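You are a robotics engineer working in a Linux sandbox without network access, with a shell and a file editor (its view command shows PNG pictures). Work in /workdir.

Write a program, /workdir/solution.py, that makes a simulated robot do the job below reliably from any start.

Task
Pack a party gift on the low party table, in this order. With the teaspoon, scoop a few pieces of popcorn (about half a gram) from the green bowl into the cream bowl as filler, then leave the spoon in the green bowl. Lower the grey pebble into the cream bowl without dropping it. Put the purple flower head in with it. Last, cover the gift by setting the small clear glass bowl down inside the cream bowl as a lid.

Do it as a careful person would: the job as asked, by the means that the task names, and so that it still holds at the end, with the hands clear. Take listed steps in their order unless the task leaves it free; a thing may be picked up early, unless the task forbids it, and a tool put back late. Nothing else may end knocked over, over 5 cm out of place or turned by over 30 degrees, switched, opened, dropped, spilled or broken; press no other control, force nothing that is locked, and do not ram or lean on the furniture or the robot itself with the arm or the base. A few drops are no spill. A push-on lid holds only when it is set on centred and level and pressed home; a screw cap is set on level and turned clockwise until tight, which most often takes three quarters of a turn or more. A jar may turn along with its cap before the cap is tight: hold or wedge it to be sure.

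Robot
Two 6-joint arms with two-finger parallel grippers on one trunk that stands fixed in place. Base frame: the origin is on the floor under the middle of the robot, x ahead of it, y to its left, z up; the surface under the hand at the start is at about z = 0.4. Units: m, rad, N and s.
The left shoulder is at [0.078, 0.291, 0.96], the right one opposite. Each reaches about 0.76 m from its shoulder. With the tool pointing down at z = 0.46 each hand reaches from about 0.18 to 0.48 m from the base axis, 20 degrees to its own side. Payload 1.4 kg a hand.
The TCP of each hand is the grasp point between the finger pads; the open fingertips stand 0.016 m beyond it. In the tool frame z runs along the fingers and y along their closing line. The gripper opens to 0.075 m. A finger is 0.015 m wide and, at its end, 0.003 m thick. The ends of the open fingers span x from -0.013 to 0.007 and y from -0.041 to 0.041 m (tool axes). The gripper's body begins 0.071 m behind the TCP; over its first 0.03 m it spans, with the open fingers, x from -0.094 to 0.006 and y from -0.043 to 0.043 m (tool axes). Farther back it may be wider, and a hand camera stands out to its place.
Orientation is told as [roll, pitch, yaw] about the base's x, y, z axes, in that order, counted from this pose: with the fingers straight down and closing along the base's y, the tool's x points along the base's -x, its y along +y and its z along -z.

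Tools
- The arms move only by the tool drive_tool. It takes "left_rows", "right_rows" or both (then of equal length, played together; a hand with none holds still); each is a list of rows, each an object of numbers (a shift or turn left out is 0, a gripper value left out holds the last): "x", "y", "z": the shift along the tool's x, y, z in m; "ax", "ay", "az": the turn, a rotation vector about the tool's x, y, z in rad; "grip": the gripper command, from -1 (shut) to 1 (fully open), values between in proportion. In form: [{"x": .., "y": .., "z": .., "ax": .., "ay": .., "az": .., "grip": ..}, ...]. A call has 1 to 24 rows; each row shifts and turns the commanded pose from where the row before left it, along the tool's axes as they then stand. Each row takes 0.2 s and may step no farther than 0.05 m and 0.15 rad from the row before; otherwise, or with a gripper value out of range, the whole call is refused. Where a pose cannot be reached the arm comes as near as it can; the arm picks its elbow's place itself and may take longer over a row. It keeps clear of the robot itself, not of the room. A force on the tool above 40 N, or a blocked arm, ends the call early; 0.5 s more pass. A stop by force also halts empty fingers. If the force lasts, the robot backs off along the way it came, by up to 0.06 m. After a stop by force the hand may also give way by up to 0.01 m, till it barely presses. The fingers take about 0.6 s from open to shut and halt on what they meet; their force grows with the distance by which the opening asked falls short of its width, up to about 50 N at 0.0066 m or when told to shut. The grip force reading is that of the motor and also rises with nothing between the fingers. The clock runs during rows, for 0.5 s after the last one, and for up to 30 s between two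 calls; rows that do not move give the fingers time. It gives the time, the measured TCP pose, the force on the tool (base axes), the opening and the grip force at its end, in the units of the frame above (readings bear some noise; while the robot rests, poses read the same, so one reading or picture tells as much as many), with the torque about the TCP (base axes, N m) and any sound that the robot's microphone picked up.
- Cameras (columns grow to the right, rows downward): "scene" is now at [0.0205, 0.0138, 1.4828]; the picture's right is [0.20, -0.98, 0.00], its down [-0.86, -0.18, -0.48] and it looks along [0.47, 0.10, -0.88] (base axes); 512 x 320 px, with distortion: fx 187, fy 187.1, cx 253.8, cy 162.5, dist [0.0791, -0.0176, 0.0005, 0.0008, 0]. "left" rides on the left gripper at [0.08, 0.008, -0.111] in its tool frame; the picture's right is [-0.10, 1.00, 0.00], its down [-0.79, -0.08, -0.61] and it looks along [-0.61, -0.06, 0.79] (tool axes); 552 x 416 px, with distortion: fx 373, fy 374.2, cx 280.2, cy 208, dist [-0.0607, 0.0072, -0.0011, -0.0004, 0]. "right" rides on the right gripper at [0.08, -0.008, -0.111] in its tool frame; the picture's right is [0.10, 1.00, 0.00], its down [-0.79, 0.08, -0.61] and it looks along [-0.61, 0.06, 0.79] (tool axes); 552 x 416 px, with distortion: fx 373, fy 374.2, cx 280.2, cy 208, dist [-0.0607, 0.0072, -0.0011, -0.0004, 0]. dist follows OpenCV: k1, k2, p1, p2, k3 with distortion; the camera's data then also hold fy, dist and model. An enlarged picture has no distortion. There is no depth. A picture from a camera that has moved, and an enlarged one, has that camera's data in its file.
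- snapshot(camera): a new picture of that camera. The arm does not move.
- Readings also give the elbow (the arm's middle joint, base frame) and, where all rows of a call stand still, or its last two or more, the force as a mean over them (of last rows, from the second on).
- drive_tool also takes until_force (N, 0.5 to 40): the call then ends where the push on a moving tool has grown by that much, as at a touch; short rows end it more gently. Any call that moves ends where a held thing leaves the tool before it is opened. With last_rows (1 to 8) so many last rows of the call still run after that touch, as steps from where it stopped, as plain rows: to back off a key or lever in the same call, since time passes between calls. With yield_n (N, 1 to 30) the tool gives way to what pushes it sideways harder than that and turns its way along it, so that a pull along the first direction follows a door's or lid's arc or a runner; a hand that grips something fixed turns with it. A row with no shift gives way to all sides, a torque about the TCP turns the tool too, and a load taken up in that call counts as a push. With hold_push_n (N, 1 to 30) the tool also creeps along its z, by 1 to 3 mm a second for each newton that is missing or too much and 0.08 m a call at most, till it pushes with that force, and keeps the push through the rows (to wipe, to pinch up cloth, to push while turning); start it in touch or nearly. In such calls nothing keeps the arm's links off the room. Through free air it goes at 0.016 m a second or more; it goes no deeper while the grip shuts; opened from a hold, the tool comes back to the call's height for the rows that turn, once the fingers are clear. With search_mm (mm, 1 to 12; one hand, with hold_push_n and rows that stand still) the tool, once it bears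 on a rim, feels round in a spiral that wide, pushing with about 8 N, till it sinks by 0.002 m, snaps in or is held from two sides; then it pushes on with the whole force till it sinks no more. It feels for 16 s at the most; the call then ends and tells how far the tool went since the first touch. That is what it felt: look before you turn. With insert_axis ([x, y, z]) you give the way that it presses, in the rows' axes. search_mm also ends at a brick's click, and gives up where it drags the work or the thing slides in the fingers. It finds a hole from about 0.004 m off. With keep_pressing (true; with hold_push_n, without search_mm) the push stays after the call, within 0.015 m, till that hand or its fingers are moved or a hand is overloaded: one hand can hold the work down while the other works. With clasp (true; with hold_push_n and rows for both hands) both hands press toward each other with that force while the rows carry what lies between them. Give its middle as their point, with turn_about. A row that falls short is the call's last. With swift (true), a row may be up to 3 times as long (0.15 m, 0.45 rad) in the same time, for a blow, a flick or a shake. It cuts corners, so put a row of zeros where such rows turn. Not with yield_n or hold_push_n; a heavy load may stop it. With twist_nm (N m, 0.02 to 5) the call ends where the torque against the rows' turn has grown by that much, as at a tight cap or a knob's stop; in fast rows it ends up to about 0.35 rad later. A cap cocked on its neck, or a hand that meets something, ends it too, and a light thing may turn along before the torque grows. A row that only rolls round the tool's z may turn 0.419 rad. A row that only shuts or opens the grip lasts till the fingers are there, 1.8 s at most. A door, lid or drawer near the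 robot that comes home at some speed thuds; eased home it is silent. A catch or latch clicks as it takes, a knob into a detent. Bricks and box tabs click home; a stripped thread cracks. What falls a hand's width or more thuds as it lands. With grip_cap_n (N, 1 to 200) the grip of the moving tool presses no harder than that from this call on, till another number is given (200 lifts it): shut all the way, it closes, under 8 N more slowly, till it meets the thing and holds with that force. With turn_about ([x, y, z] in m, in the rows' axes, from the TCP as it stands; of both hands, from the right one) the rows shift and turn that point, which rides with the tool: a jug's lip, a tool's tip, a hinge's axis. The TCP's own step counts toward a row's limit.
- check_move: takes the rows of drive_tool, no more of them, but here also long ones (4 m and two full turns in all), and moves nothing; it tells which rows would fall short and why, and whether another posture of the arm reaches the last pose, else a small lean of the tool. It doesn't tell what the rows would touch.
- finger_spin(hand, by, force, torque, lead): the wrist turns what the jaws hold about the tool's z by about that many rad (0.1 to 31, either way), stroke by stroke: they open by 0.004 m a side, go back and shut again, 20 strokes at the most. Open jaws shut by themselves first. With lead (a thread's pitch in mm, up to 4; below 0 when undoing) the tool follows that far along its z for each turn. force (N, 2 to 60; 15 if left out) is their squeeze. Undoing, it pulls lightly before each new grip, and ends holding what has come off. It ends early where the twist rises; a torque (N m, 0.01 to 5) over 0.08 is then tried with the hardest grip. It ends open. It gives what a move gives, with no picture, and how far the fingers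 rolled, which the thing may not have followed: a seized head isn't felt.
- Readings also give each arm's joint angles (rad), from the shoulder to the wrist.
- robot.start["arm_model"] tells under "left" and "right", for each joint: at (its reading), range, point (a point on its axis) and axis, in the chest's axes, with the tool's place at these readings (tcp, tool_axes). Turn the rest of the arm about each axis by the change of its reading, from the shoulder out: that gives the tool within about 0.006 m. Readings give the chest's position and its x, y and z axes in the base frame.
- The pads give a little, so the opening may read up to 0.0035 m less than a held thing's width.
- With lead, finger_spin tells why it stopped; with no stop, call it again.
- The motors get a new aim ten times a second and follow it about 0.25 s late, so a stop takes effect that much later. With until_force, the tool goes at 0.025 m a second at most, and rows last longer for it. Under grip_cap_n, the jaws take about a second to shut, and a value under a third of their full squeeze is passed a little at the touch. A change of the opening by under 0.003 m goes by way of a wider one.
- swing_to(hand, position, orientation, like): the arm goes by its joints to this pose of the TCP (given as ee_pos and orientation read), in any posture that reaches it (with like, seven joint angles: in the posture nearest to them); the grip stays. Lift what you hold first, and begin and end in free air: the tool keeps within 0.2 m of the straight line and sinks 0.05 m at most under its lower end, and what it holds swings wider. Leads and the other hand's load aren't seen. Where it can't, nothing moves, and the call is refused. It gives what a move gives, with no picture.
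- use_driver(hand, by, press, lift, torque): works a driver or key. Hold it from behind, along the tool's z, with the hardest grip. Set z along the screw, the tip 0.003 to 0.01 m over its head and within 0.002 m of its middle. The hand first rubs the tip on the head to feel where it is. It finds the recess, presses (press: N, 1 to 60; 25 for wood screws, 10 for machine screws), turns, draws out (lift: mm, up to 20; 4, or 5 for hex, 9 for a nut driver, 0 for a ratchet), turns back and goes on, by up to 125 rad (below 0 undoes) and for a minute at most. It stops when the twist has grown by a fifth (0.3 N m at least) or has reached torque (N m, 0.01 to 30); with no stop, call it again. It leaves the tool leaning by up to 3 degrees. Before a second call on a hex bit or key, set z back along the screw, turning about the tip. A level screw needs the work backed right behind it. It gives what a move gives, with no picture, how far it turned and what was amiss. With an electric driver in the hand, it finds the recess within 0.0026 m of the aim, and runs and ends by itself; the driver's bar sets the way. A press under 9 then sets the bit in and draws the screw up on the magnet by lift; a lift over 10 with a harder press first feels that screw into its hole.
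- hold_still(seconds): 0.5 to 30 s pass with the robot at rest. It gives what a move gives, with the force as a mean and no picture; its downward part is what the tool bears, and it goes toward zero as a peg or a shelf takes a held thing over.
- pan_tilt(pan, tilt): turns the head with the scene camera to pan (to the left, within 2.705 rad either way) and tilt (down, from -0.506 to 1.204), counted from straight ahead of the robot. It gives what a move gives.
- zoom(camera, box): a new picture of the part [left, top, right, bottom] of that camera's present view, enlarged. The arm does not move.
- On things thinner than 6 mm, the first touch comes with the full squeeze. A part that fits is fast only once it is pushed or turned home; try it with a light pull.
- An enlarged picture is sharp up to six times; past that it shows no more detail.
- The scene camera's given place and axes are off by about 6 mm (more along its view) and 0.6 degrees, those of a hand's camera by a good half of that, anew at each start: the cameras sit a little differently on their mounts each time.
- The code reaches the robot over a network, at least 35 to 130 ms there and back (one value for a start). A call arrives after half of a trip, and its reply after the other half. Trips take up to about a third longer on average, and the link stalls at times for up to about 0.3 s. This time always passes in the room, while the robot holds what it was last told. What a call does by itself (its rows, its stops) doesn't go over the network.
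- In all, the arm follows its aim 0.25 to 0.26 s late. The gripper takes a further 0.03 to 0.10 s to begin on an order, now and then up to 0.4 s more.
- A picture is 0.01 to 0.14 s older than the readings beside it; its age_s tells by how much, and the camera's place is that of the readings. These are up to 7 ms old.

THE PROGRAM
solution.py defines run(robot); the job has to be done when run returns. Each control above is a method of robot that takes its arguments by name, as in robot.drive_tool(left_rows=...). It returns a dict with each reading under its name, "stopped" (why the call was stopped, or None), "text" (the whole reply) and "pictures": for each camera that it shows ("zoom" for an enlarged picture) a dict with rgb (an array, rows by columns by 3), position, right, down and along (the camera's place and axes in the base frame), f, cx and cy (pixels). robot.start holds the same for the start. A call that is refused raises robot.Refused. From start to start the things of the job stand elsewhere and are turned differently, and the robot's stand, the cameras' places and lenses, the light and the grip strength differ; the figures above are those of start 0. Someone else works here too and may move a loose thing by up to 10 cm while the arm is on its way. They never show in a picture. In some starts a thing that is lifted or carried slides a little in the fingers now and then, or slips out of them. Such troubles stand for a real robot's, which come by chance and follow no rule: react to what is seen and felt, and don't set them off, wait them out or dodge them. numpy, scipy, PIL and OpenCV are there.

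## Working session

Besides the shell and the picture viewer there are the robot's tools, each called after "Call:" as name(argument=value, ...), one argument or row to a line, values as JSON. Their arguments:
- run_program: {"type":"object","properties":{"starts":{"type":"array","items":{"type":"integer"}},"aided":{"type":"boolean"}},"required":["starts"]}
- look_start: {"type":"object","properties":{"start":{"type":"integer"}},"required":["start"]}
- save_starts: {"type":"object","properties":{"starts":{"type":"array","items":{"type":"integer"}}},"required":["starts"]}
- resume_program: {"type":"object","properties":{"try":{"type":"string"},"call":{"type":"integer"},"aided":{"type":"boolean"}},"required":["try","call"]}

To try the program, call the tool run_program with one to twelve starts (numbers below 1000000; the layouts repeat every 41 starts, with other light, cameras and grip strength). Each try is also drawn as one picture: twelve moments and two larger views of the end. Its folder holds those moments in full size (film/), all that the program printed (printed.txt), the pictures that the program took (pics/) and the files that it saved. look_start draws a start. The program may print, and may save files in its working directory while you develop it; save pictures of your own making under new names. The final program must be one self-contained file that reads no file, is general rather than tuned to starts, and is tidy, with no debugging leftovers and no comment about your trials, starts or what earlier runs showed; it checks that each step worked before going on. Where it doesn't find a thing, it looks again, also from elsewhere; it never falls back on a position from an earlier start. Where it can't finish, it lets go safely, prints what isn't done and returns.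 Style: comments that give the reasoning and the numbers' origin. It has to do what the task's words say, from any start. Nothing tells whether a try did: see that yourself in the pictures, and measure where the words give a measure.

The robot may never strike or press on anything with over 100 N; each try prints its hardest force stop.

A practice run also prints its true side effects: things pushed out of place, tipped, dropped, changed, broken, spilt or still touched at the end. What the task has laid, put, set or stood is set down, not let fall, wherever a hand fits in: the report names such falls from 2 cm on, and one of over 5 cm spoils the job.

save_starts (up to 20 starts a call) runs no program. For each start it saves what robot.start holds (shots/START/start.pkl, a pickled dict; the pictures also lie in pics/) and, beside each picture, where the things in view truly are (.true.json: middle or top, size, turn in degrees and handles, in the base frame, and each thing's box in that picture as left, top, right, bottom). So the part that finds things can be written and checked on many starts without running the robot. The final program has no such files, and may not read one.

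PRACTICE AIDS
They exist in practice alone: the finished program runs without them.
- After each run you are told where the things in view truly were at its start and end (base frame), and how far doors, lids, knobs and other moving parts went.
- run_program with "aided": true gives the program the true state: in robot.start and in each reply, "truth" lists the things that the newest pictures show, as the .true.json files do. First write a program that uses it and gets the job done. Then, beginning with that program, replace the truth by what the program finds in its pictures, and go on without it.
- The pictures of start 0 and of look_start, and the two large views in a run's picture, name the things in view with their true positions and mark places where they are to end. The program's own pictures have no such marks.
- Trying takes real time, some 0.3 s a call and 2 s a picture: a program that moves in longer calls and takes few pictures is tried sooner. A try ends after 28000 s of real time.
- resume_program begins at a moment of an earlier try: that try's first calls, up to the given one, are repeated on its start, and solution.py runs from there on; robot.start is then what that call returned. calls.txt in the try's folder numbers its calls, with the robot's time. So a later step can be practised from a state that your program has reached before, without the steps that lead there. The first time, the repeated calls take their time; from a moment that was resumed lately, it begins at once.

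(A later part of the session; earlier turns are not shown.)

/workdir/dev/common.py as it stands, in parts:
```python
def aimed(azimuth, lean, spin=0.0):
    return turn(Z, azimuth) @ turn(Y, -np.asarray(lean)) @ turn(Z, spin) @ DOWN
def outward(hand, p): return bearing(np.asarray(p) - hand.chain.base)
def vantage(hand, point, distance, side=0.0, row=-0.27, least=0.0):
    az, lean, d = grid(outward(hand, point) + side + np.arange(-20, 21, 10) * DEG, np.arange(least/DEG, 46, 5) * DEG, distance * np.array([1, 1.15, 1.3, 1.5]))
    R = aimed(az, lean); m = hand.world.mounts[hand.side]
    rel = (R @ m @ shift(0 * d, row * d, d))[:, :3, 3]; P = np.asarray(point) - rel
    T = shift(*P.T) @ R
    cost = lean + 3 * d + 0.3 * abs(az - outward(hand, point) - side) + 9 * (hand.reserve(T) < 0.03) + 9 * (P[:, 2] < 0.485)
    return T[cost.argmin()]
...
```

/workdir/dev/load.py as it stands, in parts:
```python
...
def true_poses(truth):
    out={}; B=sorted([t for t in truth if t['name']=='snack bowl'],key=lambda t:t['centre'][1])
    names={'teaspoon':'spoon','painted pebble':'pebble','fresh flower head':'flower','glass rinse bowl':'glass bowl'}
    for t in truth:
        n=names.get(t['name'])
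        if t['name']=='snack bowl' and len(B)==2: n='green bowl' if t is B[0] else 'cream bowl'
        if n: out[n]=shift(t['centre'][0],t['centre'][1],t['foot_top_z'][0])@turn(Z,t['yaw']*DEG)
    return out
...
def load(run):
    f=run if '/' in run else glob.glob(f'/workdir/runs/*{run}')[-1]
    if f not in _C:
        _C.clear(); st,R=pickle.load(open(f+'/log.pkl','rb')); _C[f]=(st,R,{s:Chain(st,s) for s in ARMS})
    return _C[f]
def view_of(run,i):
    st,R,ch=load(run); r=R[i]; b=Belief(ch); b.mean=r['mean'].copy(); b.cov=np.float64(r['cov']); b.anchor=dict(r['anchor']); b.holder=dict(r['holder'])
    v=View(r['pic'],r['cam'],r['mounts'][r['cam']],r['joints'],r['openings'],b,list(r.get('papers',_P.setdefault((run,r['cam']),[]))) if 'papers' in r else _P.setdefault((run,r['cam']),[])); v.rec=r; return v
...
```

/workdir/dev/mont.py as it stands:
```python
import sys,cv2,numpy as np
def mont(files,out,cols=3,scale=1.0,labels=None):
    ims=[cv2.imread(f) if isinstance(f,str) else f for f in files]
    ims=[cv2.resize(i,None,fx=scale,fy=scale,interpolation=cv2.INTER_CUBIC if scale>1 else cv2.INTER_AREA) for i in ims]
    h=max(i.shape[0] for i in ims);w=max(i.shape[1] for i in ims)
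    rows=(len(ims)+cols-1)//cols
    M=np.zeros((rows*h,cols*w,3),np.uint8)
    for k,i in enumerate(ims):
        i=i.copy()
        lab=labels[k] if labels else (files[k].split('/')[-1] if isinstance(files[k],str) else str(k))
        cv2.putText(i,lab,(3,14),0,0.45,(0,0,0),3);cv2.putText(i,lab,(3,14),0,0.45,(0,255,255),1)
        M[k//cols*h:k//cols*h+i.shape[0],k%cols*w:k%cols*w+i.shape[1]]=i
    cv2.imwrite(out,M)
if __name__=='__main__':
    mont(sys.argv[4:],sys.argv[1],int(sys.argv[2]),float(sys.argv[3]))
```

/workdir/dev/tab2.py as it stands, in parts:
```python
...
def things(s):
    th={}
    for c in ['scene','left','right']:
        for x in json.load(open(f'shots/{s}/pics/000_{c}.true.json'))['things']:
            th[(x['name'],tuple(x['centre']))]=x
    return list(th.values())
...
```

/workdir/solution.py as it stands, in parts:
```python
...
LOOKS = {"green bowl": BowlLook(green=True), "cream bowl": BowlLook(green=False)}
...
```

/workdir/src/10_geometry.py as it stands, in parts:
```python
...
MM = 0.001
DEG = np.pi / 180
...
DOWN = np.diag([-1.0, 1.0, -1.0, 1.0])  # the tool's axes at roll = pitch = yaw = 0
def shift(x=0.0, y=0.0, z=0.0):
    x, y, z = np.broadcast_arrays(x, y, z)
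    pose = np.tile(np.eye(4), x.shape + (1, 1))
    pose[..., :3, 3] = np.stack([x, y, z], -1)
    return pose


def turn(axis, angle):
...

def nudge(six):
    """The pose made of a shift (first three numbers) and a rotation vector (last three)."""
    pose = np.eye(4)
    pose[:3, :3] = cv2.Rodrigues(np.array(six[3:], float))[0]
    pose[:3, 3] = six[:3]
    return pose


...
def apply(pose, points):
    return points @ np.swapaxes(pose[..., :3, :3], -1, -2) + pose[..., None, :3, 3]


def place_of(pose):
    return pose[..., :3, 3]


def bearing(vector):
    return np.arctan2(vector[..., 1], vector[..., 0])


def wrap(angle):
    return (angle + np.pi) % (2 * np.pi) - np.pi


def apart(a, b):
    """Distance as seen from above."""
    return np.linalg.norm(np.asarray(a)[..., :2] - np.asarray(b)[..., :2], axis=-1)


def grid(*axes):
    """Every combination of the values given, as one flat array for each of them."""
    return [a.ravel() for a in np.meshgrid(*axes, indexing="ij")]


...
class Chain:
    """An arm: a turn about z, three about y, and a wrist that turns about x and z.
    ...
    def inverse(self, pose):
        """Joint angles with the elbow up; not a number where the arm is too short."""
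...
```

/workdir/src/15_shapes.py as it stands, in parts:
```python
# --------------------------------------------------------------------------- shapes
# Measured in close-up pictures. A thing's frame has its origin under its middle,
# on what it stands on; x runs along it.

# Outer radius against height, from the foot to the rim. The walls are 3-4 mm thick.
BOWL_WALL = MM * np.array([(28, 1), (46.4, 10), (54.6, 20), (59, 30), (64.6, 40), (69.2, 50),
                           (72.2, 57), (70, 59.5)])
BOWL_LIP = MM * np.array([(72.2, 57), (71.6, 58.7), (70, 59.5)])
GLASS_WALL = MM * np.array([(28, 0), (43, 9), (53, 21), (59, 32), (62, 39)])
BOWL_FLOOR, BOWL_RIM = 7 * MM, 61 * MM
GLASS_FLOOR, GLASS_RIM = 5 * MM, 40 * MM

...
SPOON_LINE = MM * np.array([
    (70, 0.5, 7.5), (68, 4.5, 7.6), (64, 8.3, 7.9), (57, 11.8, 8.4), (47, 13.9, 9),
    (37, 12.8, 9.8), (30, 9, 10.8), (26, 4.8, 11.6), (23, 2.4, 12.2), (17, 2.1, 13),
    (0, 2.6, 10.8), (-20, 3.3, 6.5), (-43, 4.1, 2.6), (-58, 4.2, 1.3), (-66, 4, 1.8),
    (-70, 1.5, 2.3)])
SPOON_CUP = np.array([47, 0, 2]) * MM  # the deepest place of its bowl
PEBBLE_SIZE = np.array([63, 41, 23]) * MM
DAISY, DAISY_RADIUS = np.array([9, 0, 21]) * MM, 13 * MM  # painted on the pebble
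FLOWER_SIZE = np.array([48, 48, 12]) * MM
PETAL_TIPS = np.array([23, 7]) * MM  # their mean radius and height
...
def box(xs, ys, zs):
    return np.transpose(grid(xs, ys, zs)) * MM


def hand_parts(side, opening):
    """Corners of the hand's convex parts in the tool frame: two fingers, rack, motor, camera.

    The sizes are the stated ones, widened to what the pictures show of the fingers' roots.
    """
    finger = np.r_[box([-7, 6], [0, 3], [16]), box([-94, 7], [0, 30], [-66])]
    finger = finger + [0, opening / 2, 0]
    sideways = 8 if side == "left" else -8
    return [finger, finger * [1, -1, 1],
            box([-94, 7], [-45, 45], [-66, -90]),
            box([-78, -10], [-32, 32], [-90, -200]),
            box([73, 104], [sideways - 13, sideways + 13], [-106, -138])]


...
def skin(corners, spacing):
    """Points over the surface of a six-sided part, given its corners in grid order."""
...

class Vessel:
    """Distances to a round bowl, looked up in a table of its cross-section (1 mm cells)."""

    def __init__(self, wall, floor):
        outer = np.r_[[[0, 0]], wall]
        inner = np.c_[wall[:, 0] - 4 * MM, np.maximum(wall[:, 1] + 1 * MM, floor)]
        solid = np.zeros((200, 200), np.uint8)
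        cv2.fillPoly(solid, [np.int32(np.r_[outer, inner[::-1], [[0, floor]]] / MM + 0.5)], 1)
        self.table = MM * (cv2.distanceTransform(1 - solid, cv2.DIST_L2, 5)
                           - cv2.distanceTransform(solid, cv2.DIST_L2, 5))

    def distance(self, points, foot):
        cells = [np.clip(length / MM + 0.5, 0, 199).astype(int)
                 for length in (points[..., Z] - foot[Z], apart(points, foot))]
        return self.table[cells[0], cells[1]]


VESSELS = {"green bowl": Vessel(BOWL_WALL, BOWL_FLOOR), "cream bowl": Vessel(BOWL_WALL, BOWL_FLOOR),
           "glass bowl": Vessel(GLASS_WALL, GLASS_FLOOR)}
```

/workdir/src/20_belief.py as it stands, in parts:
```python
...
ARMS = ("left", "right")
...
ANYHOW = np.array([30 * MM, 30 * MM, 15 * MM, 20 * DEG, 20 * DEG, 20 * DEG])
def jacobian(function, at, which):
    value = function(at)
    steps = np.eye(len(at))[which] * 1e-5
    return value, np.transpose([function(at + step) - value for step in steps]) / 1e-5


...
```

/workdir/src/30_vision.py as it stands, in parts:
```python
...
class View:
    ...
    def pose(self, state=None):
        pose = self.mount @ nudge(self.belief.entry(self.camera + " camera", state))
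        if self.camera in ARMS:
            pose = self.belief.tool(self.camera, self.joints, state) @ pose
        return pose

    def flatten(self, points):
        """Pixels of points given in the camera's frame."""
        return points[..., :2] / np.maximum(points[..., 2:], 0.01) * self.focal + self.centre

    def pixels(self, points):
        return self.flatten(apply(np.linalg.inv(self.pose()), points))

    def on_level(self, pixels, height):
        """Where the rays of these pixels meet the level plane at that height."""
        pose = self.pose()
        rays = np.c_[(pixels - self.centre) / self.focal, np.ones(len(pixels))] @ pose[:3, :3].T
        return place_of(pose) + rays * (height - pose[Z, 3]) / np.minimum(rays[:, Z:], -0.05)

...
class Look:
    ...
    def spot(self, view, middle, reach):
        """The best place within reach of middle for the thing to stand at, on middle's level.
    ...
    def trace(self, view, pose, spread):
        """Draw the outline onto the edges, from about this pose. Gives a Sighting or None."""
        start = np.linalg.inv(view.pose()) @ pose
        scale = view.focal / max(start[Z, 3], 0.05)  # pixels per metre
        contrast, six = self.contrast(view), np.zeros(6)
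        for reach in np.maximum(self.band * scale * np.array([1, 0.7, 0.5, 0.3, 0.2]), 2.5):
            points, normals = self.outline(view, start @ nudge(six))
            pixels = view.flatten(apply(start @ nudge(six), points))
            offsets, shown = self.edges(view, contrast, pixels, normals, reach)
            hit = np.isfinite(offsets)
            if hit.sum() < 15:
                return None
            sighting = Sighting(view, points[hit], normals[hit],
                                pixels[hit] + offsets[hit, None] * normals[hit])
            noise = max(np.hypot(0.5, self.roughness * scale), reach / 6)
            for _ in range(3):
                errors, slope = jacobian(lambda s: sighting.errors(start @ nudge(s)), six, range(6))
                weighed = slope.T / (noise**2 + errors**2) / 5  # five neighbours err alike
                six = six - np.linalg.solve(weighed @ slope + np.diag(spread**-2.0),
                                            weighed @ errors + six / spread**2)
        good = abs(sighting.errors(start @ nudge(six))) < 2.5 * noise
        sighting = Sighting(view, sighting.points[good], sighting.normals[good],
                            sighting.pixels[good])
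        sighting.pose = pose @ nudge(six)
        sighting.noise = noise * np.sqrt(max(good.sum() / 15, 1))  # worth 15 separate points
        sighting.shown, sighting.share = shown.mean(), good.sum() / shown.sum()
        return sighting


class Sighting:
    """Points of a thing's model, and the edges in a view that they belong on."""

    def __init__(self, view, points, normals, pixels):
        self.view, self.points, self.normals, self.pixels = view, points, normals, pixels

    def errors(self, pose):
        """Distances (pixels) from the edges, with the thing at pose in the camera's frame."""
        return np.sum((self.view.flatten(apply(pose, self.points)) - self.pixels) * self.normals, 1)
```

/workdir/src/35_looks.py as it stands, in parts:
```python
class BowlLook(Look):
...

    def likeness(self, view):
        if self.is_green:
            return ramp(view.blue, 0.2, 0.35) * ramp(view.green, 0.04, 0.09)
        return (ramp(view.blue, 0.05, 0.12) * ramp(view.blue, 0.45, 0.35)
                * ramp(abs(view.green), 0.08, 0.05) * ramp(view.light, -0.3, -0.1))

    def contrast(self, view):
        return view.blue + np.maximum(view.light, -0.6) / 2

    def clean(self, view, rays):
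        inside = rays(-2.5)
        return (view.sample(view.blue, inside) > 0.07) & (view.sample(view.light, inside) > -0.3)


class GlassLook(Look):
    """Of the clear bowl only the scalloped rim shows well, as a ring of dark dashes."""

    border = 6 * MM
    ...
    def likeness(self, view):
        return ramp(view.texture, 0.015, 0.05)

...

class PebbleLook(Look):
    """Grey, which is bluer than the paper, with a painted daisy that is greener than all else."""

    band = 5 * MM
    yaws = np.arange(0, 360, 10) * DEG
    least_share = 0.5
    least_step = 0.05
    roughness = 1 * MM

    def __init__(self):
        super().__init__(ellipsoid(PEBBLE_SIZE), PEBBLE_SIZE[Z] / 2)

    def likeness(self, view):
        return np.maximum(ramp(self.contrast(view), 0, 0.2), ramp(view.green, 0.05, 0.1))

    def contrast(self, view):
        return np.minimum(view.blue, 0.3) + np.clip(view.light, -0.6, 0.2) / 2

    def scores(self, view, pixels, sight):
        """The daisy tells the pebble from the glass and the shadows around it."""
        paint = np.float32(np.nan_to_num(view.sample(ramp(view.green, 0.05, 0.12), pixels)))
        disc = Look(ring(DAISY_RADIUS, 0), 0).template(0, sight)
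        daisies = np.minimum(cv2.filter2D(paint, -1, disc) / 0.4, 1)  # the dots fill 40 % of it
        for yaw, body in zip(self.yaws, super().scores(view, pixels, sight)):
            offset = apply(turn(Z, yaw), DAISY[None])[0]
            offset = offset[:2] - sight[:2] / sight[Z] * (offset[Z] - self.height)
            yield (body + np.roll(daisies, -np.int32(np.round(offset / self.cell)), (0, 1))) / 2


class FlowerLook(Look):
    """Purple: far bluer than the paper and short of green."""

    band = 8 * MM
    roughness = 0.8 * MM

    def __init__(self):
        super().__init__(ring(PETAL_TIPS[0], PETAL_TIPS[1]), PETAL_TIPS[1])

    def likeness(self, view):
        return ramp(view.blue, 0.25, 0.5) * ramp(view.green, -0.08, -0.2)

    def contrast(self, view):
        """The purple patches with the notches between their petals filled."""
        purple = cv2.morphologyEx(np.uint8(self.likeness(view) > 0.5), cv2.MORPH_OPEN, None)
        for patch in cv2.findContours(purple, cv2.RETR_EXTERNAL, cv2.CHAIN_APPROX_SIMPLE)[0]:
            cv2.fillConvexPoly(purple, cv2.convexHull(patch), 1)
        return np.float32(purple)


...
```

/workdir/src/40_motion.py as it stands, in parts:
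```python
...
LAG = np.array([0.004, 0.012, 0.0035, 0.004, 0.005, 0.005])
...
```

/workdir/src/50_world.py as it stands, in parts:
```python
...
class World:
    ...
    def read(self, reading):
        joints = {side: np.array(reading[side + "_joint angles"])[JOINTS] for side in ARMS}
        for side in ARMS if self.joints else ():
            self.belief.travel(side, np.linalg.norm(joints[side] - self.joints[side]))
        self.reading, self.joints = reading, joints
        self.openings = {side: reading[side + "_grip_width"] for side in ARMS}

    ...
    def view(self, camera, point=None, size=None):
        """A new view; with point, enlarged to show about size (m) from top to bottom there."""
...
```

```bash
cd /workdir && cat > /tmp/b.py <<'E'
exec(open('/workdir/dev/load.py').read())
from scipy.optimize import least_squares
from scipy import ndimage as ni
CAMERA_DOUBT = np.array([20 * MM] * 3 + [4 * DEG] * 3)
obs=[]
for s in (1,3,8,11,13,15,22,29):
    run=f'008_start{s}'; st,R,ch=load(run)
    for i,r in enumerate(R):
        if r['tag'] not in('pebble','close pebble'): continue
        v=view_of(run,i); TP=true_poses(r['truth']); g=LOOKS['glass bowl']; pose,sc=g.spot(v,place_of(TP['glass bowl']),.05)
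        sg=g.trace(v,pose,np.array([20*MM]*3+[.5*DEG,.5*DEG,1e-5]))
        if sg.share<.85: continue
        G=sg.pose@shift(*place_of(TP['pebble'])-place_of(TP['glass bowl']))
        c=v.pixels(apply(G,np.array([[.009,0,.021]])))[0]; sc=v.focal/np.linalg.norm(place_of(G)-place_of(v.pose()))
        yy,xx=np.indices(v.green.shape); near=np.hypot(xx-c[0],yy-c[1])<.025*sc
        teal=(v.blue>.45)&near; yel=(v.blue<-.2)&(v.green>.08)&near
        L,n=ni.label(teal); 
        if n!=5 or not yel.any(): print(s,i,n,yel.sum()); continue
        P=np.array([ni.center_of_mass(L==k)[::-1] for k in range(1,6)]); A=np.array([(L==k).sum() for k in range(1,6)])/sc**2*1e6; y=np.array(ni.center_of_mass(yel)[::-1])
        Q=apply(np.linalg.inv(G),v.on_level(np.r_[[y],P],G[2,3]+.021)); o=np.argsort(bearing(Q[1:]-Q[0]))
        obs.append((v,np.linalg.inv(v.pose())@G,np.r_[[y],P[o]],sc))
        if i in(6,21): print(s,i,Q[0,:2]*1e3,(bearing(Q[1:]-Q[0])[o]/DEG).round(),apart(Q[1:],Q[0])[o]*1e3,A[o].round(),'green',v.green[teal].mean().round(2),v.green[yel].mean().round(2),v.blue[yel].mean().round(2))
def f(x):
    D=x[:18].reshape(6,3); E=[]
    for v,T,P,sc in obs:
        e=(v.flatten(apply(T,D))-P)/sc*1e3; m=e.mean(0); E+= [(e-m).ravel()/.3,m/1.]
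    return np.concatenate(E)
x=least_squares(f,np.tile([.009,0,.021],6),loss='soft_l1').x; print(len(obs),x.reshape(6,3)*1e3, np.median(abs(f(x))), [np.round(f(x).reshape(-1,14)[:,12:].std(0),1)])
E
python3 /tmp/b.py
```

```text
1 6 [-0.22  1.33] [-177. -110.  -43.   42.  111.] [8.96 9.27 8.54 8.13 8.76] [10. 34. 30. 29. 37.] green 0.24 0.27 -0.43
1 21 [-0.84  1.19] [-178. -110.  -41.   43.  108.] [8.5  8.63 8.5  8.57 9.02] [10. 38. 33. 31. 45.] green 0.24 0.27 -0.44
3 6 [-0.37  0.32] [-176. -109.  -42.   42.  108.] [8.7  9.32 8.71 8.1  8.68] [ 7. 33. 25. 26. 32.] green 0.2 0.23 -0.37
3 21 [-0.9   0.32] [-177. -108.  -41.   43.  109.] [8.61 9.02 8.63 8.29 8.82] [12. 40. 33. 30. 43.] green 0.23 0.26 -0.44
8 6 [-0.42  0.42] [-175. -108.  -41.   41.  109.] [8.66 9.35 8.83 8.24 8.53] [ 8. 35. 31. 26. 35.] green 0.2 0.24 -0.37
8 21 [-0.82  0.13] [-180. -110.  -41.   43.  108.] [8.51 8.85 8.49 8.54 9.02] [14. 41. 33. 35. 46.] green 0.24 0.27 -0.44
11 6 [-0.17  0.42] [-175. -110.  -42.   43.  112.] [9.   9.45 8.67 8.08 8.79] [ 8. 33. 29. 28. 35.] green 0.25 0.24 -0.37
11 21 [-0.91  0.13] [-177. -109.  -39.   45.  110.] [8.53 8.85 8.47 8.53 8.94] [12. 43. 36. 37. 53.] green 0.25 0.25 -0.38
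13 6 [-0.31  0.41] [-178. -110.  -44.   39.  108.] [8.82 9.19 8.77 8.27 8.65] [10. 35. 32. 28. 36.] green 0.24 0.26 -0.41
13 21 [-0.93  0.35] [-178. -110.  -43.   41.  109.] [8.7  8.96 8.53 8.39 8.74] [10. 39. 32. 33. 45.] green 0.22 0.25 -0.4
15 6 [-1.34  1.35] [-177. -111.  -43.   41.  108.] [8.65 9.13 8.62 8.23 8.52] [10. 33. 29. 29. 33.] green 0.23 0.25 -0.38
15 21 [-0.82  0.34] [-113.  -41.   45.  110.  179.] [8.49 8.13 8.56 9.61 8.94] [28. 23. 26. 39. 10.] green 0.26 0.28 -0.46
22 6 [-1.36  1.23] [-178. -110.  -43.   43.  110.] [8.65 9.14 8.58 8.21 8.69] [ 6. 31. 29. 27. 37.] green 0.22 0.26 -0.37
22 21 [-1.97  1.19] [-110.  -41.   43.  106.  179.] [8.59 8.39 8.65 9.08 8.6 ] [37. 31. 30. 43.  9.] green 0.22 0.25 -0.41
29 6 [-1.51  1.4 ] [-177. -108.  -43.   41.  109.] [8.75 9.19 8.8  8.26 8.58] [ 8. 36. 30. 26. 36.] green 0.19 0.24 -0.37
29 21 [-2.01  1.26] [-177. -109.  -42.   42.  109.] [8.47 9.03 8.52 8.36 8.92] [13. 43. 35. 33. 50.] green 0.23 0.27 -0.42
25 [[-1.24  0.65 21.83]
 [-9.8   0.2  21.69]
 [-3.71 -7.84 20.92]
 [ 5.89 -4.92 20.33]
 [ 5.3   6.28 20.82]
 [-3.92  8.91 21.24]] 0.3824711762913794 [array([0.5, 0.6])]
```

```bash
cd /workdir && cat dev/tab2.py | head -8 && cat > /tmp/a.py <<'E'
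exec(open('/workdir/dev/load.py').read())
exec(open('/workdir/dev/common.py').read())
def res(c,pose):
    p=c.inverse(pose); low=np.maximum(c.low+LAG,[-np.inf,0,.42,-1,-np.inf,-np.inf]); return np.nan_to_num(np.minimum(p-low,c.high-LAG-p).min(-1),nan=-1)
L={}
for s in range(40):
    st=pickle.load(open(f'shots/{s}/start.pkl','rb')); tr={}
    for f in sorted(glob.glob(f'shots/{s}/pics/*.true.json')):
        d=json.load(open(f)); d=d if isinstance(d,list) else d.get('things',d)
        for t in d: tr[t['name'],tuple(t['centre'])]=t
    L[s]=(true_poses(list(tr.values())),{k:Chain(st,k) for k in ARMS})
pickle.dump({s:v[0] for s,v in L.items()},open('dev/layouts.pkl','wb'))
c=L[0][1]['right']; print(c.low/DEG,c.high/DEG)
print('flowers',sorted([(round(float(apart(place_of(T['flower']),ch['left'].base))*1e3),s) for s,(T,ch) in L.items() if 'flower' in T])[::-1][:18], [s for s,(T,ch) in L.items() if len(T)<6])
for s,(T,ch) in L.items():
    if 'spoon' not in T: continue
    c=ch['right']; S=T['spoon']; o=''
    def feas(xs,leans,spins,tilts):
        x,l,sp,t=grid(xs,leans*DEG,spins,tilts*DEG); G=S@shift(x,0,0.001)@turn(X,t)@aimed(0*l,l,sp)@shift(z=-.016); ok=res(c,G)>0.02; return ok,x,l,t
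    a=feas([-.015],np.arange(20,41,5),[0.],np.array([0]))[0].any(); a2=feas([-.015],np.arange(15,41,5),[0.],np.array([-10,0,10]))[0].any()
    b=feas(np.arange(-.04,.021,.01),np.arange(-40,41,5),[0,np.pi],np.array([0]))[0].any(); b2=feas(np.arange(-.04,.021,.01),np.arange(-40,41,5),[0,np.pi],np.array([-12,0,12]))[0].any()
    p=place_of(S); rel=wrap(bearing(S[:3,0])-bearing(p-c.base))/DEG
    print(f"{s}: r{apart(p,c.base)*1e3:.0f} y{rel:.0f} cup{apart(apply(S,SPOON_CUP[None])[0],c.base)*1e3:.0f} {'D' if a else 'd' if a2 else 'P' if b else 'p' if b2 else '--'}",end=' | ')
E
python3 /tmp/a.py
```

```text
import json,pickle,glob,os,numpy as np
def things(s):
    th={}
    for c in ['scene','left','right']:
        for x in json.load(open(f'shots/{s}/pics/000_{c}.true.json'))['things']:
            th[(x['name'],tuple(x['centre']))]=x
    return list(th.values())
if __name__=='__main__':
[-148.  -88.    2.  -88.    2. -118.] [173. 118. 175.  88. 178. 118.]
flowers [(560, 12), (560, 4), (559, 1), (557, 9), (556, 27), (554, 14), (553, 32), (553, 10), (552, 24), (544, 20), (541, 34), (539, 18), (535, 8), (530, 35), (524, 6), (504, 22), (498, 29), (498, 28)] []
0: r510 y-49 cup542 d | 1: r352 y-94 cup352 D | 2: r432 y-9 cup478 D | 3: r460 y-179 cup413 P | 4: r355 y-126 cup330 P | 5: r350 y172 cup304 P | 6: r308 y139 cup274 P | 7: r350 y114 cup334 d | 8: r446 y55 cup475 D | 9: r511 y-97 cup507 -- | 10: r467 y56 cup495 D | 11: r486 y-81 cup495 p | 12: r422 y-86 cup427 D | 13: r412 y-77 cup425 D | 14: r419 y120 cup398 P | 15: r557 y167 cup511 -- | 16: r493 y153 cup452 P | 17: r409 y-6 cup455 D | 18: r527 y21 cup571 d | 19: r383 y-121 cup361 P | 20: r349 y-167 cup304 P | 21: r264 y111 cup251 d | 22: r305 y-36 cup344 D | 23: r430 y116 cup412 P | 24: r454 y170 cup408 P | 25: r446 y59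 cup471 D | 26: r258 y-8 cup305 D | 27: r523 y-106 cup513 -- | 28: r303 y-172 cup256 P | 29: r480 y90 cup483 p | 30: r504 y-84 cup512 -- | 31: r315 y-66 cup337 D | 32: r349 y46 cup383 D | 33: r473 y27 cup515 D | 34: r523 y-1 cup570 D | 35: r347 y169 cup301 P | 36: r457 y77 cup469 d | 37: r528 y-111 cup513 -- | 38: r405 y-111 cup391 d | 39: r413 y-171 cup366 P | 
```

```bash
cd /workdir && python3 - <<'E'
import re
s=open('src/35_looks.py').read()
old=s[s.index("class PebbleLook"):s.index("class FlowerLook")]
new='''class PebbleLook(Look):
    """The pebble is told by the daisy painted on its top: a yellow dot amid five teal ones.

    Its grey outline is lost among the glass's reflections. One teal dot is small,
    so the four large ones give the way that the pebble points.
    """

    def __init__(self):
        super().__init__(DAISY, DAISY[0, Z])

    @staticmethod
    def dots(view, mask):
        """The pixels of the green enough patches in mask, largest first."""
        mask = np.uint8(mask & (view.green > 0.1) & ~view.hidden)
        _, _, stats, centres = cv2.connectedComponentsWithStats(mask, connectivity=4)
        return centres[1:][np.argsort(-stats[1:, cv2.CC_STAT_AREA])]

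    def find(self, view, middle, reach, last=None):
        yellow, teal = self.dots(view, view.blue < -0.15), self.dots(view, view.blue > 0.45)
        level = middle[Z] + self.height
        for pixel, centre in zip(yellow, view.on_level(yellow, level)):
            spokes = view.on_level(teal, level) - centre
            near = np.flatnonzero(np.linalg.norm(spokes, axis=1) < 15 * MM)[:4]
            if len(near) < 4 or apart(centre, middle) > reach:
                continue
            yaw = bearing(spokes[near].sum(0))
            near = near[np.argsort(wrap(bearing(spokes[near]) - yaw))]
            sighting = Sighting(view, np.repeat(DAISY, 2, 0), np.tile(np.eye(2), (5, 1)),
                                np.repeat(np.r_[[pixel], teal[near]], 2, 0))
            pose = shift(*centre[:2], middle[Z]) @ turn(Z, yaw)
            start = np.linalg.inv(view.pose()) @ pose
            scale = view.focal / start[Z, 3]
            six = sighting.fit(start, np.zeros(6), ANYHOW, scale * 0.3 * MM)
            if abs(sighting.errors(start @ nudge(six))).max() < scale * 1.5 * MM:
                sighting.pose, sighting.noise, sighting.score = pose, scale * 1.2 * MM, 1.0
                return sighting
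        return None


'''
s=s.replace(old,new)
old=s[s.index("    def likeness(self, view):\n        \"\"\"All that is not paper"):s.index("LOOKS =")]
new='''    def likeness(self, view):
        """All that is not paper, so that the table's patterned edge has no free surround."""
        unlike = np.hypot(view.blue, self.relief(view) / 2)
        return np.maximum(ramp(unlike, 0.08, 0.2), ramp(view.light, -0.4, -0.6))

    def contrast(self, view):
        relief = self.relief(view)  # down to -0.3 it may be the spoon's shadow
        return np.minimum(view.blue + np.maximum(np.maximum(relief, -relief - 0.3), 0) / 2, 0.35)

    @staticmethod
    def relief(view):
        """Brightness counted from that of the paper nearby."""
        around = cv2.medianBlur(np.uint8(255 * ramp(view.light, -1, 1)), 51) / 127.5 - 1
        return view.light - np.clip(around, -0.4, 0.3)


'''
s=s.replace(old,new)
open('src/35_looks.py','w').write(s)

s=open('src/15_shapes.py').read()
s=s.replace("DAISY, DAISY_RADIUS = np.array([9, 0, 21]) * MM, 13 * MM  # painted on the pebble\n",
"""# The dots painted on the pebble: the yellow one, then the large teal ones anticlockwise.
DAISY = MM * np.array([(0, 0, 21.8), (-2.5, -8.5, 20.9), (7.1, -5.6, 20.3), (6.5, 5.6, 20.8),
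                       (-2.7, 8.3, 21.2)])
""")
s=s.replace("BOWL_FLOOR, BOWL_RIM = 7 * MM","BOWL_FLOOR, BOWL_RIM = 4.5 * MM").replace("GLASS_FLOOR, GLASS_RIM = 5 * MM","GLASS_FLOOR, GLASS_RIM = 4.5 * MM")
open('src/15_shapes.py','w').write(s)

s=open('src/30_vision.py').read()
old=s[s.index("            for _ in range(3):\n                errors, slope = jacobian(lambda s: sighting"):s.index("        good = abs(")]
s=s.replace(old,"            six = sighting.fit(start, six, spread, noise, alike=5)\n")
s=s.replace('''        sighting.shown, sighting.share = shown.mean(), good.sum() / shown.sum()
        return sighting
''','''        sighting.shown, sighting.share = shown.mean(), good.sum() / shown.sum()
        return sighting

    def find(self, view, middle, reach, last=None):
        """A Sighting of the thing within reach of middle, or None. last is its pose so far."""
        pose, score = self.spot(view, middle, reach)
        if score < self.least_score:
            return None
        starts = [pose]
        if last is not None and apart(place_of(pose), place_of(last)) < 30 * MM:
            starts.append(last)
        sightings = [self.trace(view, start, CAMERA_DOUBT) for start in starts]
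        sighting = max(filter(None, sightings), key=lambda s: s.share, default=None)
        if sighting is None or sighting.share < self.least_share:
            return None
        sighting.score = score
        return sighting
''')
s=s.replace('''        self.view, self.points, self.normals, self.pixels = view, points, normals, pixels
''','''        self.view, self.points, self.normals, self.pixels = view, points, normals, pixels
        self.pose = None  # of the thing, as this view alone has it
        self.noise = 1.0  # of each point, in pixels
        self.shown = 1.0  # share of the outline that is in view
        self.share = 1.0  # share of that which lies on edges
        self.score = 0.0  # of the template
''')
s=s.rstrip()+'''

    def fit(self, start, six, spread, noise, alike=1):
        """Improve the offset six from the pose start, giving little weight to stray points.

        alike is the number of neighbouring points that err together.
        """
        for _ in range(3):
            errors, slope = jacobian(lambda s: self.errors(start @ nudge(s)), six, range(6))
            weighed = slope.T / (noise**2 + errors**2) / alike
            six = six - np.linalg.solve(weighed @ slope + np.diag(spread**-2.0),
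                                        weighed @ errors + six / spread**2)
        return six


'''
s=s.replace("""pictures


def ramp""","""pictures

CAMERA_DOUBT = np.array([20 * MM] * 3 + [4 * DEG] * 3)  # of a thing's pose in a camera's frame


def ramp""")
open('src/30_vision.py','w').write(s)
E
cat > /tmp/a.py <<'E'
exec(open('/workdir/dev/load.py').read())
for run in ['008_start%d'%s for s in (1,3,8,11,13,15,22,29)]+['007_start0','007_start7']:
    st,R,ch=load(run); o=run[4:]+': '
    for i,r in enumerate(R):
        if i==0: continue
        v=view_of(run,i); TP=true_poses(r['truth']); s=LOOKS['pebble'].find(v,np.array([.45,0,.4045]),.5)
        if s is None:
            if 'pebble' in TP: o+=f"[{i}{r['cam'][0]} -] "
        elif 'pebble' not in TP: o+=f'[{i} FALSE] '
        else: o+=f"[{i}{r['cam'][0]} d{apart(place_of(s.pose),place_of(TP['pebble']))*1e3:.0f} y{wrap(bearing(s.pose[:3,0])-bearing(TP['pebble'][:3,0])+np.pi)/DEG:.0f}] "
    print(o)
E
python3 /tmp/a.py
```

```text
start1: [1s d13 y-3] [2s -] [3s d2 y-9] [4s d1 y-6] [5s -] [6s d1 y-6] [7s d1 y-5] [8s -] [9r d20 y-22] [10r -] [11r -] [12r -] [13r -] [14r -] [15r -] [16r -] [17l d16 y3] [18l d18 y-27] [19l -] [20l -] [21l d10 y7] [22l d13 y16] [23l d14 y4] 
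start3: [1s d14 y-8] [2s -] [3s d6 y-11] [4s d6 y-5] [5s -] [6s d6 y-5] [7s d6 y-7] [8s -] [9r d58 y-21] [10r -] [11r -] [12r -] [13r -] [14r -] [15r -] [16r -] [17l d17 y-4] [18l d10 y-18] [19l d23 y8] [20l d24 y22] [21l d14 y2] [22l d14 y-12] [23l d15 y-0] 
start8: [1s d5 y-1] [2s -] [3s d4 y-12] [4s d4 y-8] [5s -] [6s d5 y-3] [7s d5 y-1] [8s -] [9r -] [10r -] [11r -] [12r -] [13r -] [14r d2 y-40] [15r -] [16r -] [17l -] [18l d3 y-18] [19l -] [20l -] [21l d7 y3] [22l d9 y17] [23l d4 y3] 
start11: [1s d15 y12] [2s -] [3s d17 y-1] [4s d16 y-9] [5s -] [6s d16 y-5] [7s d16 y-3] [8s -] [9r -] [10r -] [11r -] [12r -] [13r -] [14r -] [15r -] [16r -] [17l d24 y0] [18l d7 y-13] [19l d29 y16] [20l d31 y25] [21l d20 y6] [22l d21 y4] [23l d21 y8] 
start13: [1s d19 y-13] [2s -] [3s d14 y-7] [4s d13 y-9] [5s -] [6s d13 y-8] [7s d13 y-12] [8s -] [9r -] [10r -] [11r -] [12r -] [13r -] [14r -] [15r -] [16r -] [17l d11 y-8] [18l d13 y-25] [19l -] [20l -] [21l d14 y-4] [22l d8 y2] [23l d8 y4] 
start15: [1s d11 y8] [2s -] [3s d8 y2] [4s d6 y-8] [5s -] [6s d6 y-6] [7s d6 y-9] [8s -] [9r -] [10r -] [11r -] [12r -] [13r -] [14r -] [15r -] [16l d10 y-7] [17l d9 y-18] [18l d11 y9] [19l d16 y-169] [20l d4 y1] [21l d5 y19] [22l d1 y-1] 
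start22: [1s d26 y0] [2s -] [3s d16 y-5] [4s d14 y1] [5s -] [6s d14 y-5] [7s d14 y-11] [8s -] [9r d48 y-11] [10r -] [11r -] [12r -] [13r -] [14r -] [15r -] [16r -] [17l -] [18l d17 y-14] [19l d6 y12] [20l -] [21l d8 y4] [22l d11 y7] [23l d12 y9] 
start29: [1s d5 y-11] [2s -] [3s d6 y-8] [4s d4 y-9] [5s -] [6s d4 y-9] [7s d4 y-10] [8s -] [9r -] [10r -] [11r -] [12r -] [13r -] [14r -] [15r -] [16r -] [17l d16 y-6] [18l d8 y-14] [19l -] [20l -] [21l d16 y2] [22l d19 y15] [23l d20 y-3] 
start0: [1s d9 y1] [2s -] [3s d1 y-4] [4l d22 y-11] [5l -] [6l -] [7l d14 y20] [8l -] [9l d13 y39] [10l d12 y36] [11l d13 y36] [12l d12 y41] [13l d14 y41] [14l -] [15l d12 y38] [16l d13 y36] [17l d5 y4] [18l d5 y5] [19l d8 y-1] [20l -] [21l -] [22l -] [23l d3 y-5] [24l d6 y11] [25l d9 y21] [26l -] [27l -] [28l -] [29l -] [30s -] [31s -] [32l d2 y1] [33s d2 y-6] 
start7: [1s d16 y-24] [2s -] [3s d11 y-10] [4l d12 y-1] [5l -] [6l d47 y-95] [7l d17 y22] [8l -] [9l d19 y96] [10l -] [11l -] [12l -] [13l -] [14l -] [15l -] [16l -] [17l d9 y7] [18l d12 y6] [19l d16 y12] [20l -] [21l -] [22l -] [23l d6 y-4] [24l -] [25l -] [26l -] [27l -] [28l -] [29l -] [30s -] [31s -] [32l d5 y-4] [33s d15 y-13] 
```

```bash
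cd /workdir && python3 - <<'E'
s=open('src/35_looks.py').read()
old=s[s.index("        level = middle[Z] + self.height\n"):s.index("class FlowerLook")]
new='''        centres = view.on_level(yellow, middle[Z] + DAISY[0, Z])
        for pixel, centre in zip(yellow, centres):
            spokes = view.on_level(teal, middle[Z] + DAISY[1:, Z].mean()) - centre
            near = np.flatnonzero(np.linalg.norm(spokes, axis=1) < 15 * MM)[:4]
            if len(near) < 4 or apart(centre, middle) > reach:
                continue
            yaw = bearing(spokes[near].sum(0))
            near = near[np.argsort(wrap(bearing(spokes[near]) - yaw))]
            sighting = Sighting(view, np.repeat(DAISY, 2, 0), np.tile(np.eye(2), (5, 1)),
                                np.repeat(np.r_[[pixel], teal[near]], 2, 0))
            pose = shift(*centre[:2], middle[Z]) @ turn(Z, yaw)
            start = np.linalg.inv(view.pose()) @ pose
            scale = view.focal / start[Z, 3]
            six = sighting.fit(start, np.zeros(6), ANYHOW, scale * 0.5 * MM)
            if abs(sighting.errors(start @ nudge(six))).max() < scale * 1.5 * MM:
                sighting.pose = pose @ turn(Z, six[5])
                sighting.noise, sighting.score = scale * 1.2 * MM, 1.0
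                return sighting
        return None


'''
s=s.replace(old,new); open('src/35_looks.py','w').write(s)
s=open('src/15_shapes.py').read()
s=s.replace("finger = np.r_[box([-7, 6], [0, 3], [16]), box([-94, 7], [0, 30], [-66])]\n    finger = finger + [0, opening / 2, 0]",
"tip, root = box([-7, 6], [0, 3], [16]), box([-94, 7], [0, 30], [-66])\n    finger = np.stack([tip, root], 1).reshape(8, 3) + [0, opening / 2, 0]")
s=s.replace('''class Vessel:''','''def hand_skin(side, opening):
    """Points all over the hand, closest on the fingers and the camera, which come near things."""
    spacings = MM * np.array([7, 7, 12, 20, 7])
    return np.concatenate([skin(*part) for part in zip(hand_parts(side, opening), spacings)])


def spoon_skin():
    """Points along the spoon's edges and its underside, which lies 2-8 mm below them."""
    xs = np.arange(-70, 71, 3) * MM
    widths, heights = (np.interp(xs, SPOON_LINE[::-1, X], SPOON_LINE[::-1, k]) for k in (Y, Z))
    keel = heights - np.interp(xs, MM * np.array([23, 35, 47, 60, 70]), MM * np.array([2, 8, 9, 6, 1]))
    return np.r_[np.c_[xs, widths, heights], np.c_[xs, -widths, heights], np.c_[xs, 0 * xs, keel]]


class Vessel:''')
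open('src/15_shapes.py','w').write(s)
s=open('src/10_geometry.py').read()
s=s.replace('''def nudge(six):''','''def aimed(azimuth, lean, spin=0.0):
    """The tool's axes with the fingers leaning from straight down toward azimuth, then rolled.

    Without spin the fingers close on a level line, and the camera trails behind.
    """
    return turn(Z, azimuth) @ turn(Y, -np.asarray(lean)) @ turn(Z, spin) @ DOWN


def nudge(six):''')
open('src/10_geometry.py','w').write(s)
E
cat > /tmp/a.py <<'E'
exec(open('/workdir/dev/load.py').read())
Ls=pickle.load(open('dev/layouts.pkl','rb')); st=pickle.load(open('shots/0/start.pkl','rb')); c=Chain(st,'right')
def res(c,pose):
    p=c.inverse(pose); low=np.maximum(c.low+LAG,[-np.inf,0,.42,-1,-np.inf,-np.inf]); return np.nan_to_num(np.minimum(p-low,c.high-LAG-p).min(-1),nan=-1)
TIP=np.array([70,0,7])*MM; V=VESSELS['green bowl']; sk=spoon_skin(); hs=hand_skin('right',.004); print(len(hs))
def SP(u,z,th): return shift(u*MM,0,z*MM)@turn(Y,th*DEG)@shift(*-TIP)
path=np.array([(-8,50,48),(-8,25,48),(-6,9,48),(10,8,44),(26,9,38),(38,14,33),(47,23,26),(53,35,17),(55,48,8),(50,62,0),(40,72,-6)],float)
S=SP(*path.T)
print('spoon room',V.distance(apply(S,sk),np.zeros(3)).min(-1)*1e3, '\nhandle',V.distance(apply(S,sk[sk[:,0]<.02]),np.zeros(3)).min(-1)*1e3)
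for lam in (15,20,25,30,35,40):
    H=shift(-.015,0,0)@aimed(0,lam*DEG)@shift(-.003,0,-.016)   # tool in the spoon frame
    P=apply(S@H,hs); print(lam,'hand',(V.distance(P,np.zeros(3)).min(-1)*1e3).round(),'low',P[...,2].min().round(3))
    o=[]
    for s,T in Ls.items():
        g=place_of(T['green bowl']); az=bearing(g-c.base)+np.arange(-120,121,5)*DEG
        r=res(c,(shift(*g)@turn(Z,az))[:,None]@S@H).min(1); o.append((round(float(apart(g,c.base))*1e3),round(float(r.max()),2),int(np.arange(-120,121,5)[r.argmax()])))
    print('   ',sorted(o)[::5],sorted(o)[-3:],'fail',sum(x[1]<.02 for x in o))
E
python3 /tmp/a.py
```

```text
2220
spoon room [32.95 21.    5.    3.    3.6   4.39  5.39  3.   -2.   -2.8  -2.8 ] 
handle [40.17 21.19  9.2  11.98 10.6  10.79  8.59  3.   -2.   -2.8  -2.8 ]
15 hand [43. 18.  4.  7. 18. 24. 28. 29. 30. 24. 15.] low 0.051
    [(283, 0.31, 85), (351, 0.26, 90), (364, 0.24, 90), (379, 0.21, -95), (399, 0.19, 95), (409, 0.16, 95), (419, 0.14, -100), (437, 0.09, 100)] [(442, 0.06, 100), (443, 0.04, 100), (467, -1.0, -120)] fail 1
20 hand [44. 19.  4.  7. 17. 24. 27. 29. 29. 22. 14.] low 0.052
    [(283, 0.36, -80), (351, 0.31, 85), (364, 0.29, 85), (379, 0.25, 85), (399, 0.23, 90), (409, 0.2, 90), (419, 0.18, -95), (437, 0.11, 95)] [(442, 0.08, 95), (443, 0.07, 95), (467, -1.0, -120)] fail 1
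25 hand [45. 20.  5.  7. 17. 24. 27. 29. 27. 21. 13.] low 0.052
    [(283, 0.4, 70), (351, 0.35, 80), (364, 0.33, 80), (379, 0.3, 80), (399, 0.27, 85), (409, 0.24, 85), (419, 0.22, -90), (437, 0.15, 90)] [(442, 0.12, 90), (443, 0.11, 90), (467, -1.0, -120)] fail 1
30 hand [45. 20.  5.  7. 16. 24. 27. 28. 25. 19. 11.] low 0.052
    [(283, 0.44, 65), (351, 0.39, 75), (364, 0.37, 75), (379, 0.34, 75), (399, 0.31, 80), (409, 0.28, 80), (419, 0.26, 85), (437, 0.19, 85)] [(442, 0.16, 85), (443, 0.15, 85), (467, -1.0, -120)] fail 1
35 hand [46. 21.  5.  7. 16. 24. 27. 27. 23. 18. 10.] low 0.052
    [(283, 0.44, -65), (351, 0.42, 70), (364, 0.41, 70), (379, 0.38, 70), (399, 0.35, 75), (409, 0.32, 75), (419, 0.29, 75), (437, 0.22, 75)] [(442, 0.2, 75), (443, 0.19, 75), (467, -1.0, -120)] fail 1
40 hand [47. 22.  6.  7. 16. 24. 27. 25. 21. 15.  8.] low 0.051
    [(283, 0.4, -60), (351, 0.41, 60), (364, 0.4, 60), (379, 0.4, 55), (399, 0.38, 60), (409, 0.36, 60), (419, 0.33, 65), (437, 0.27, 65)] [(442, 0.26, 70), (443, 0.25, 70), (467, 0.06, 75)] fail 0
```

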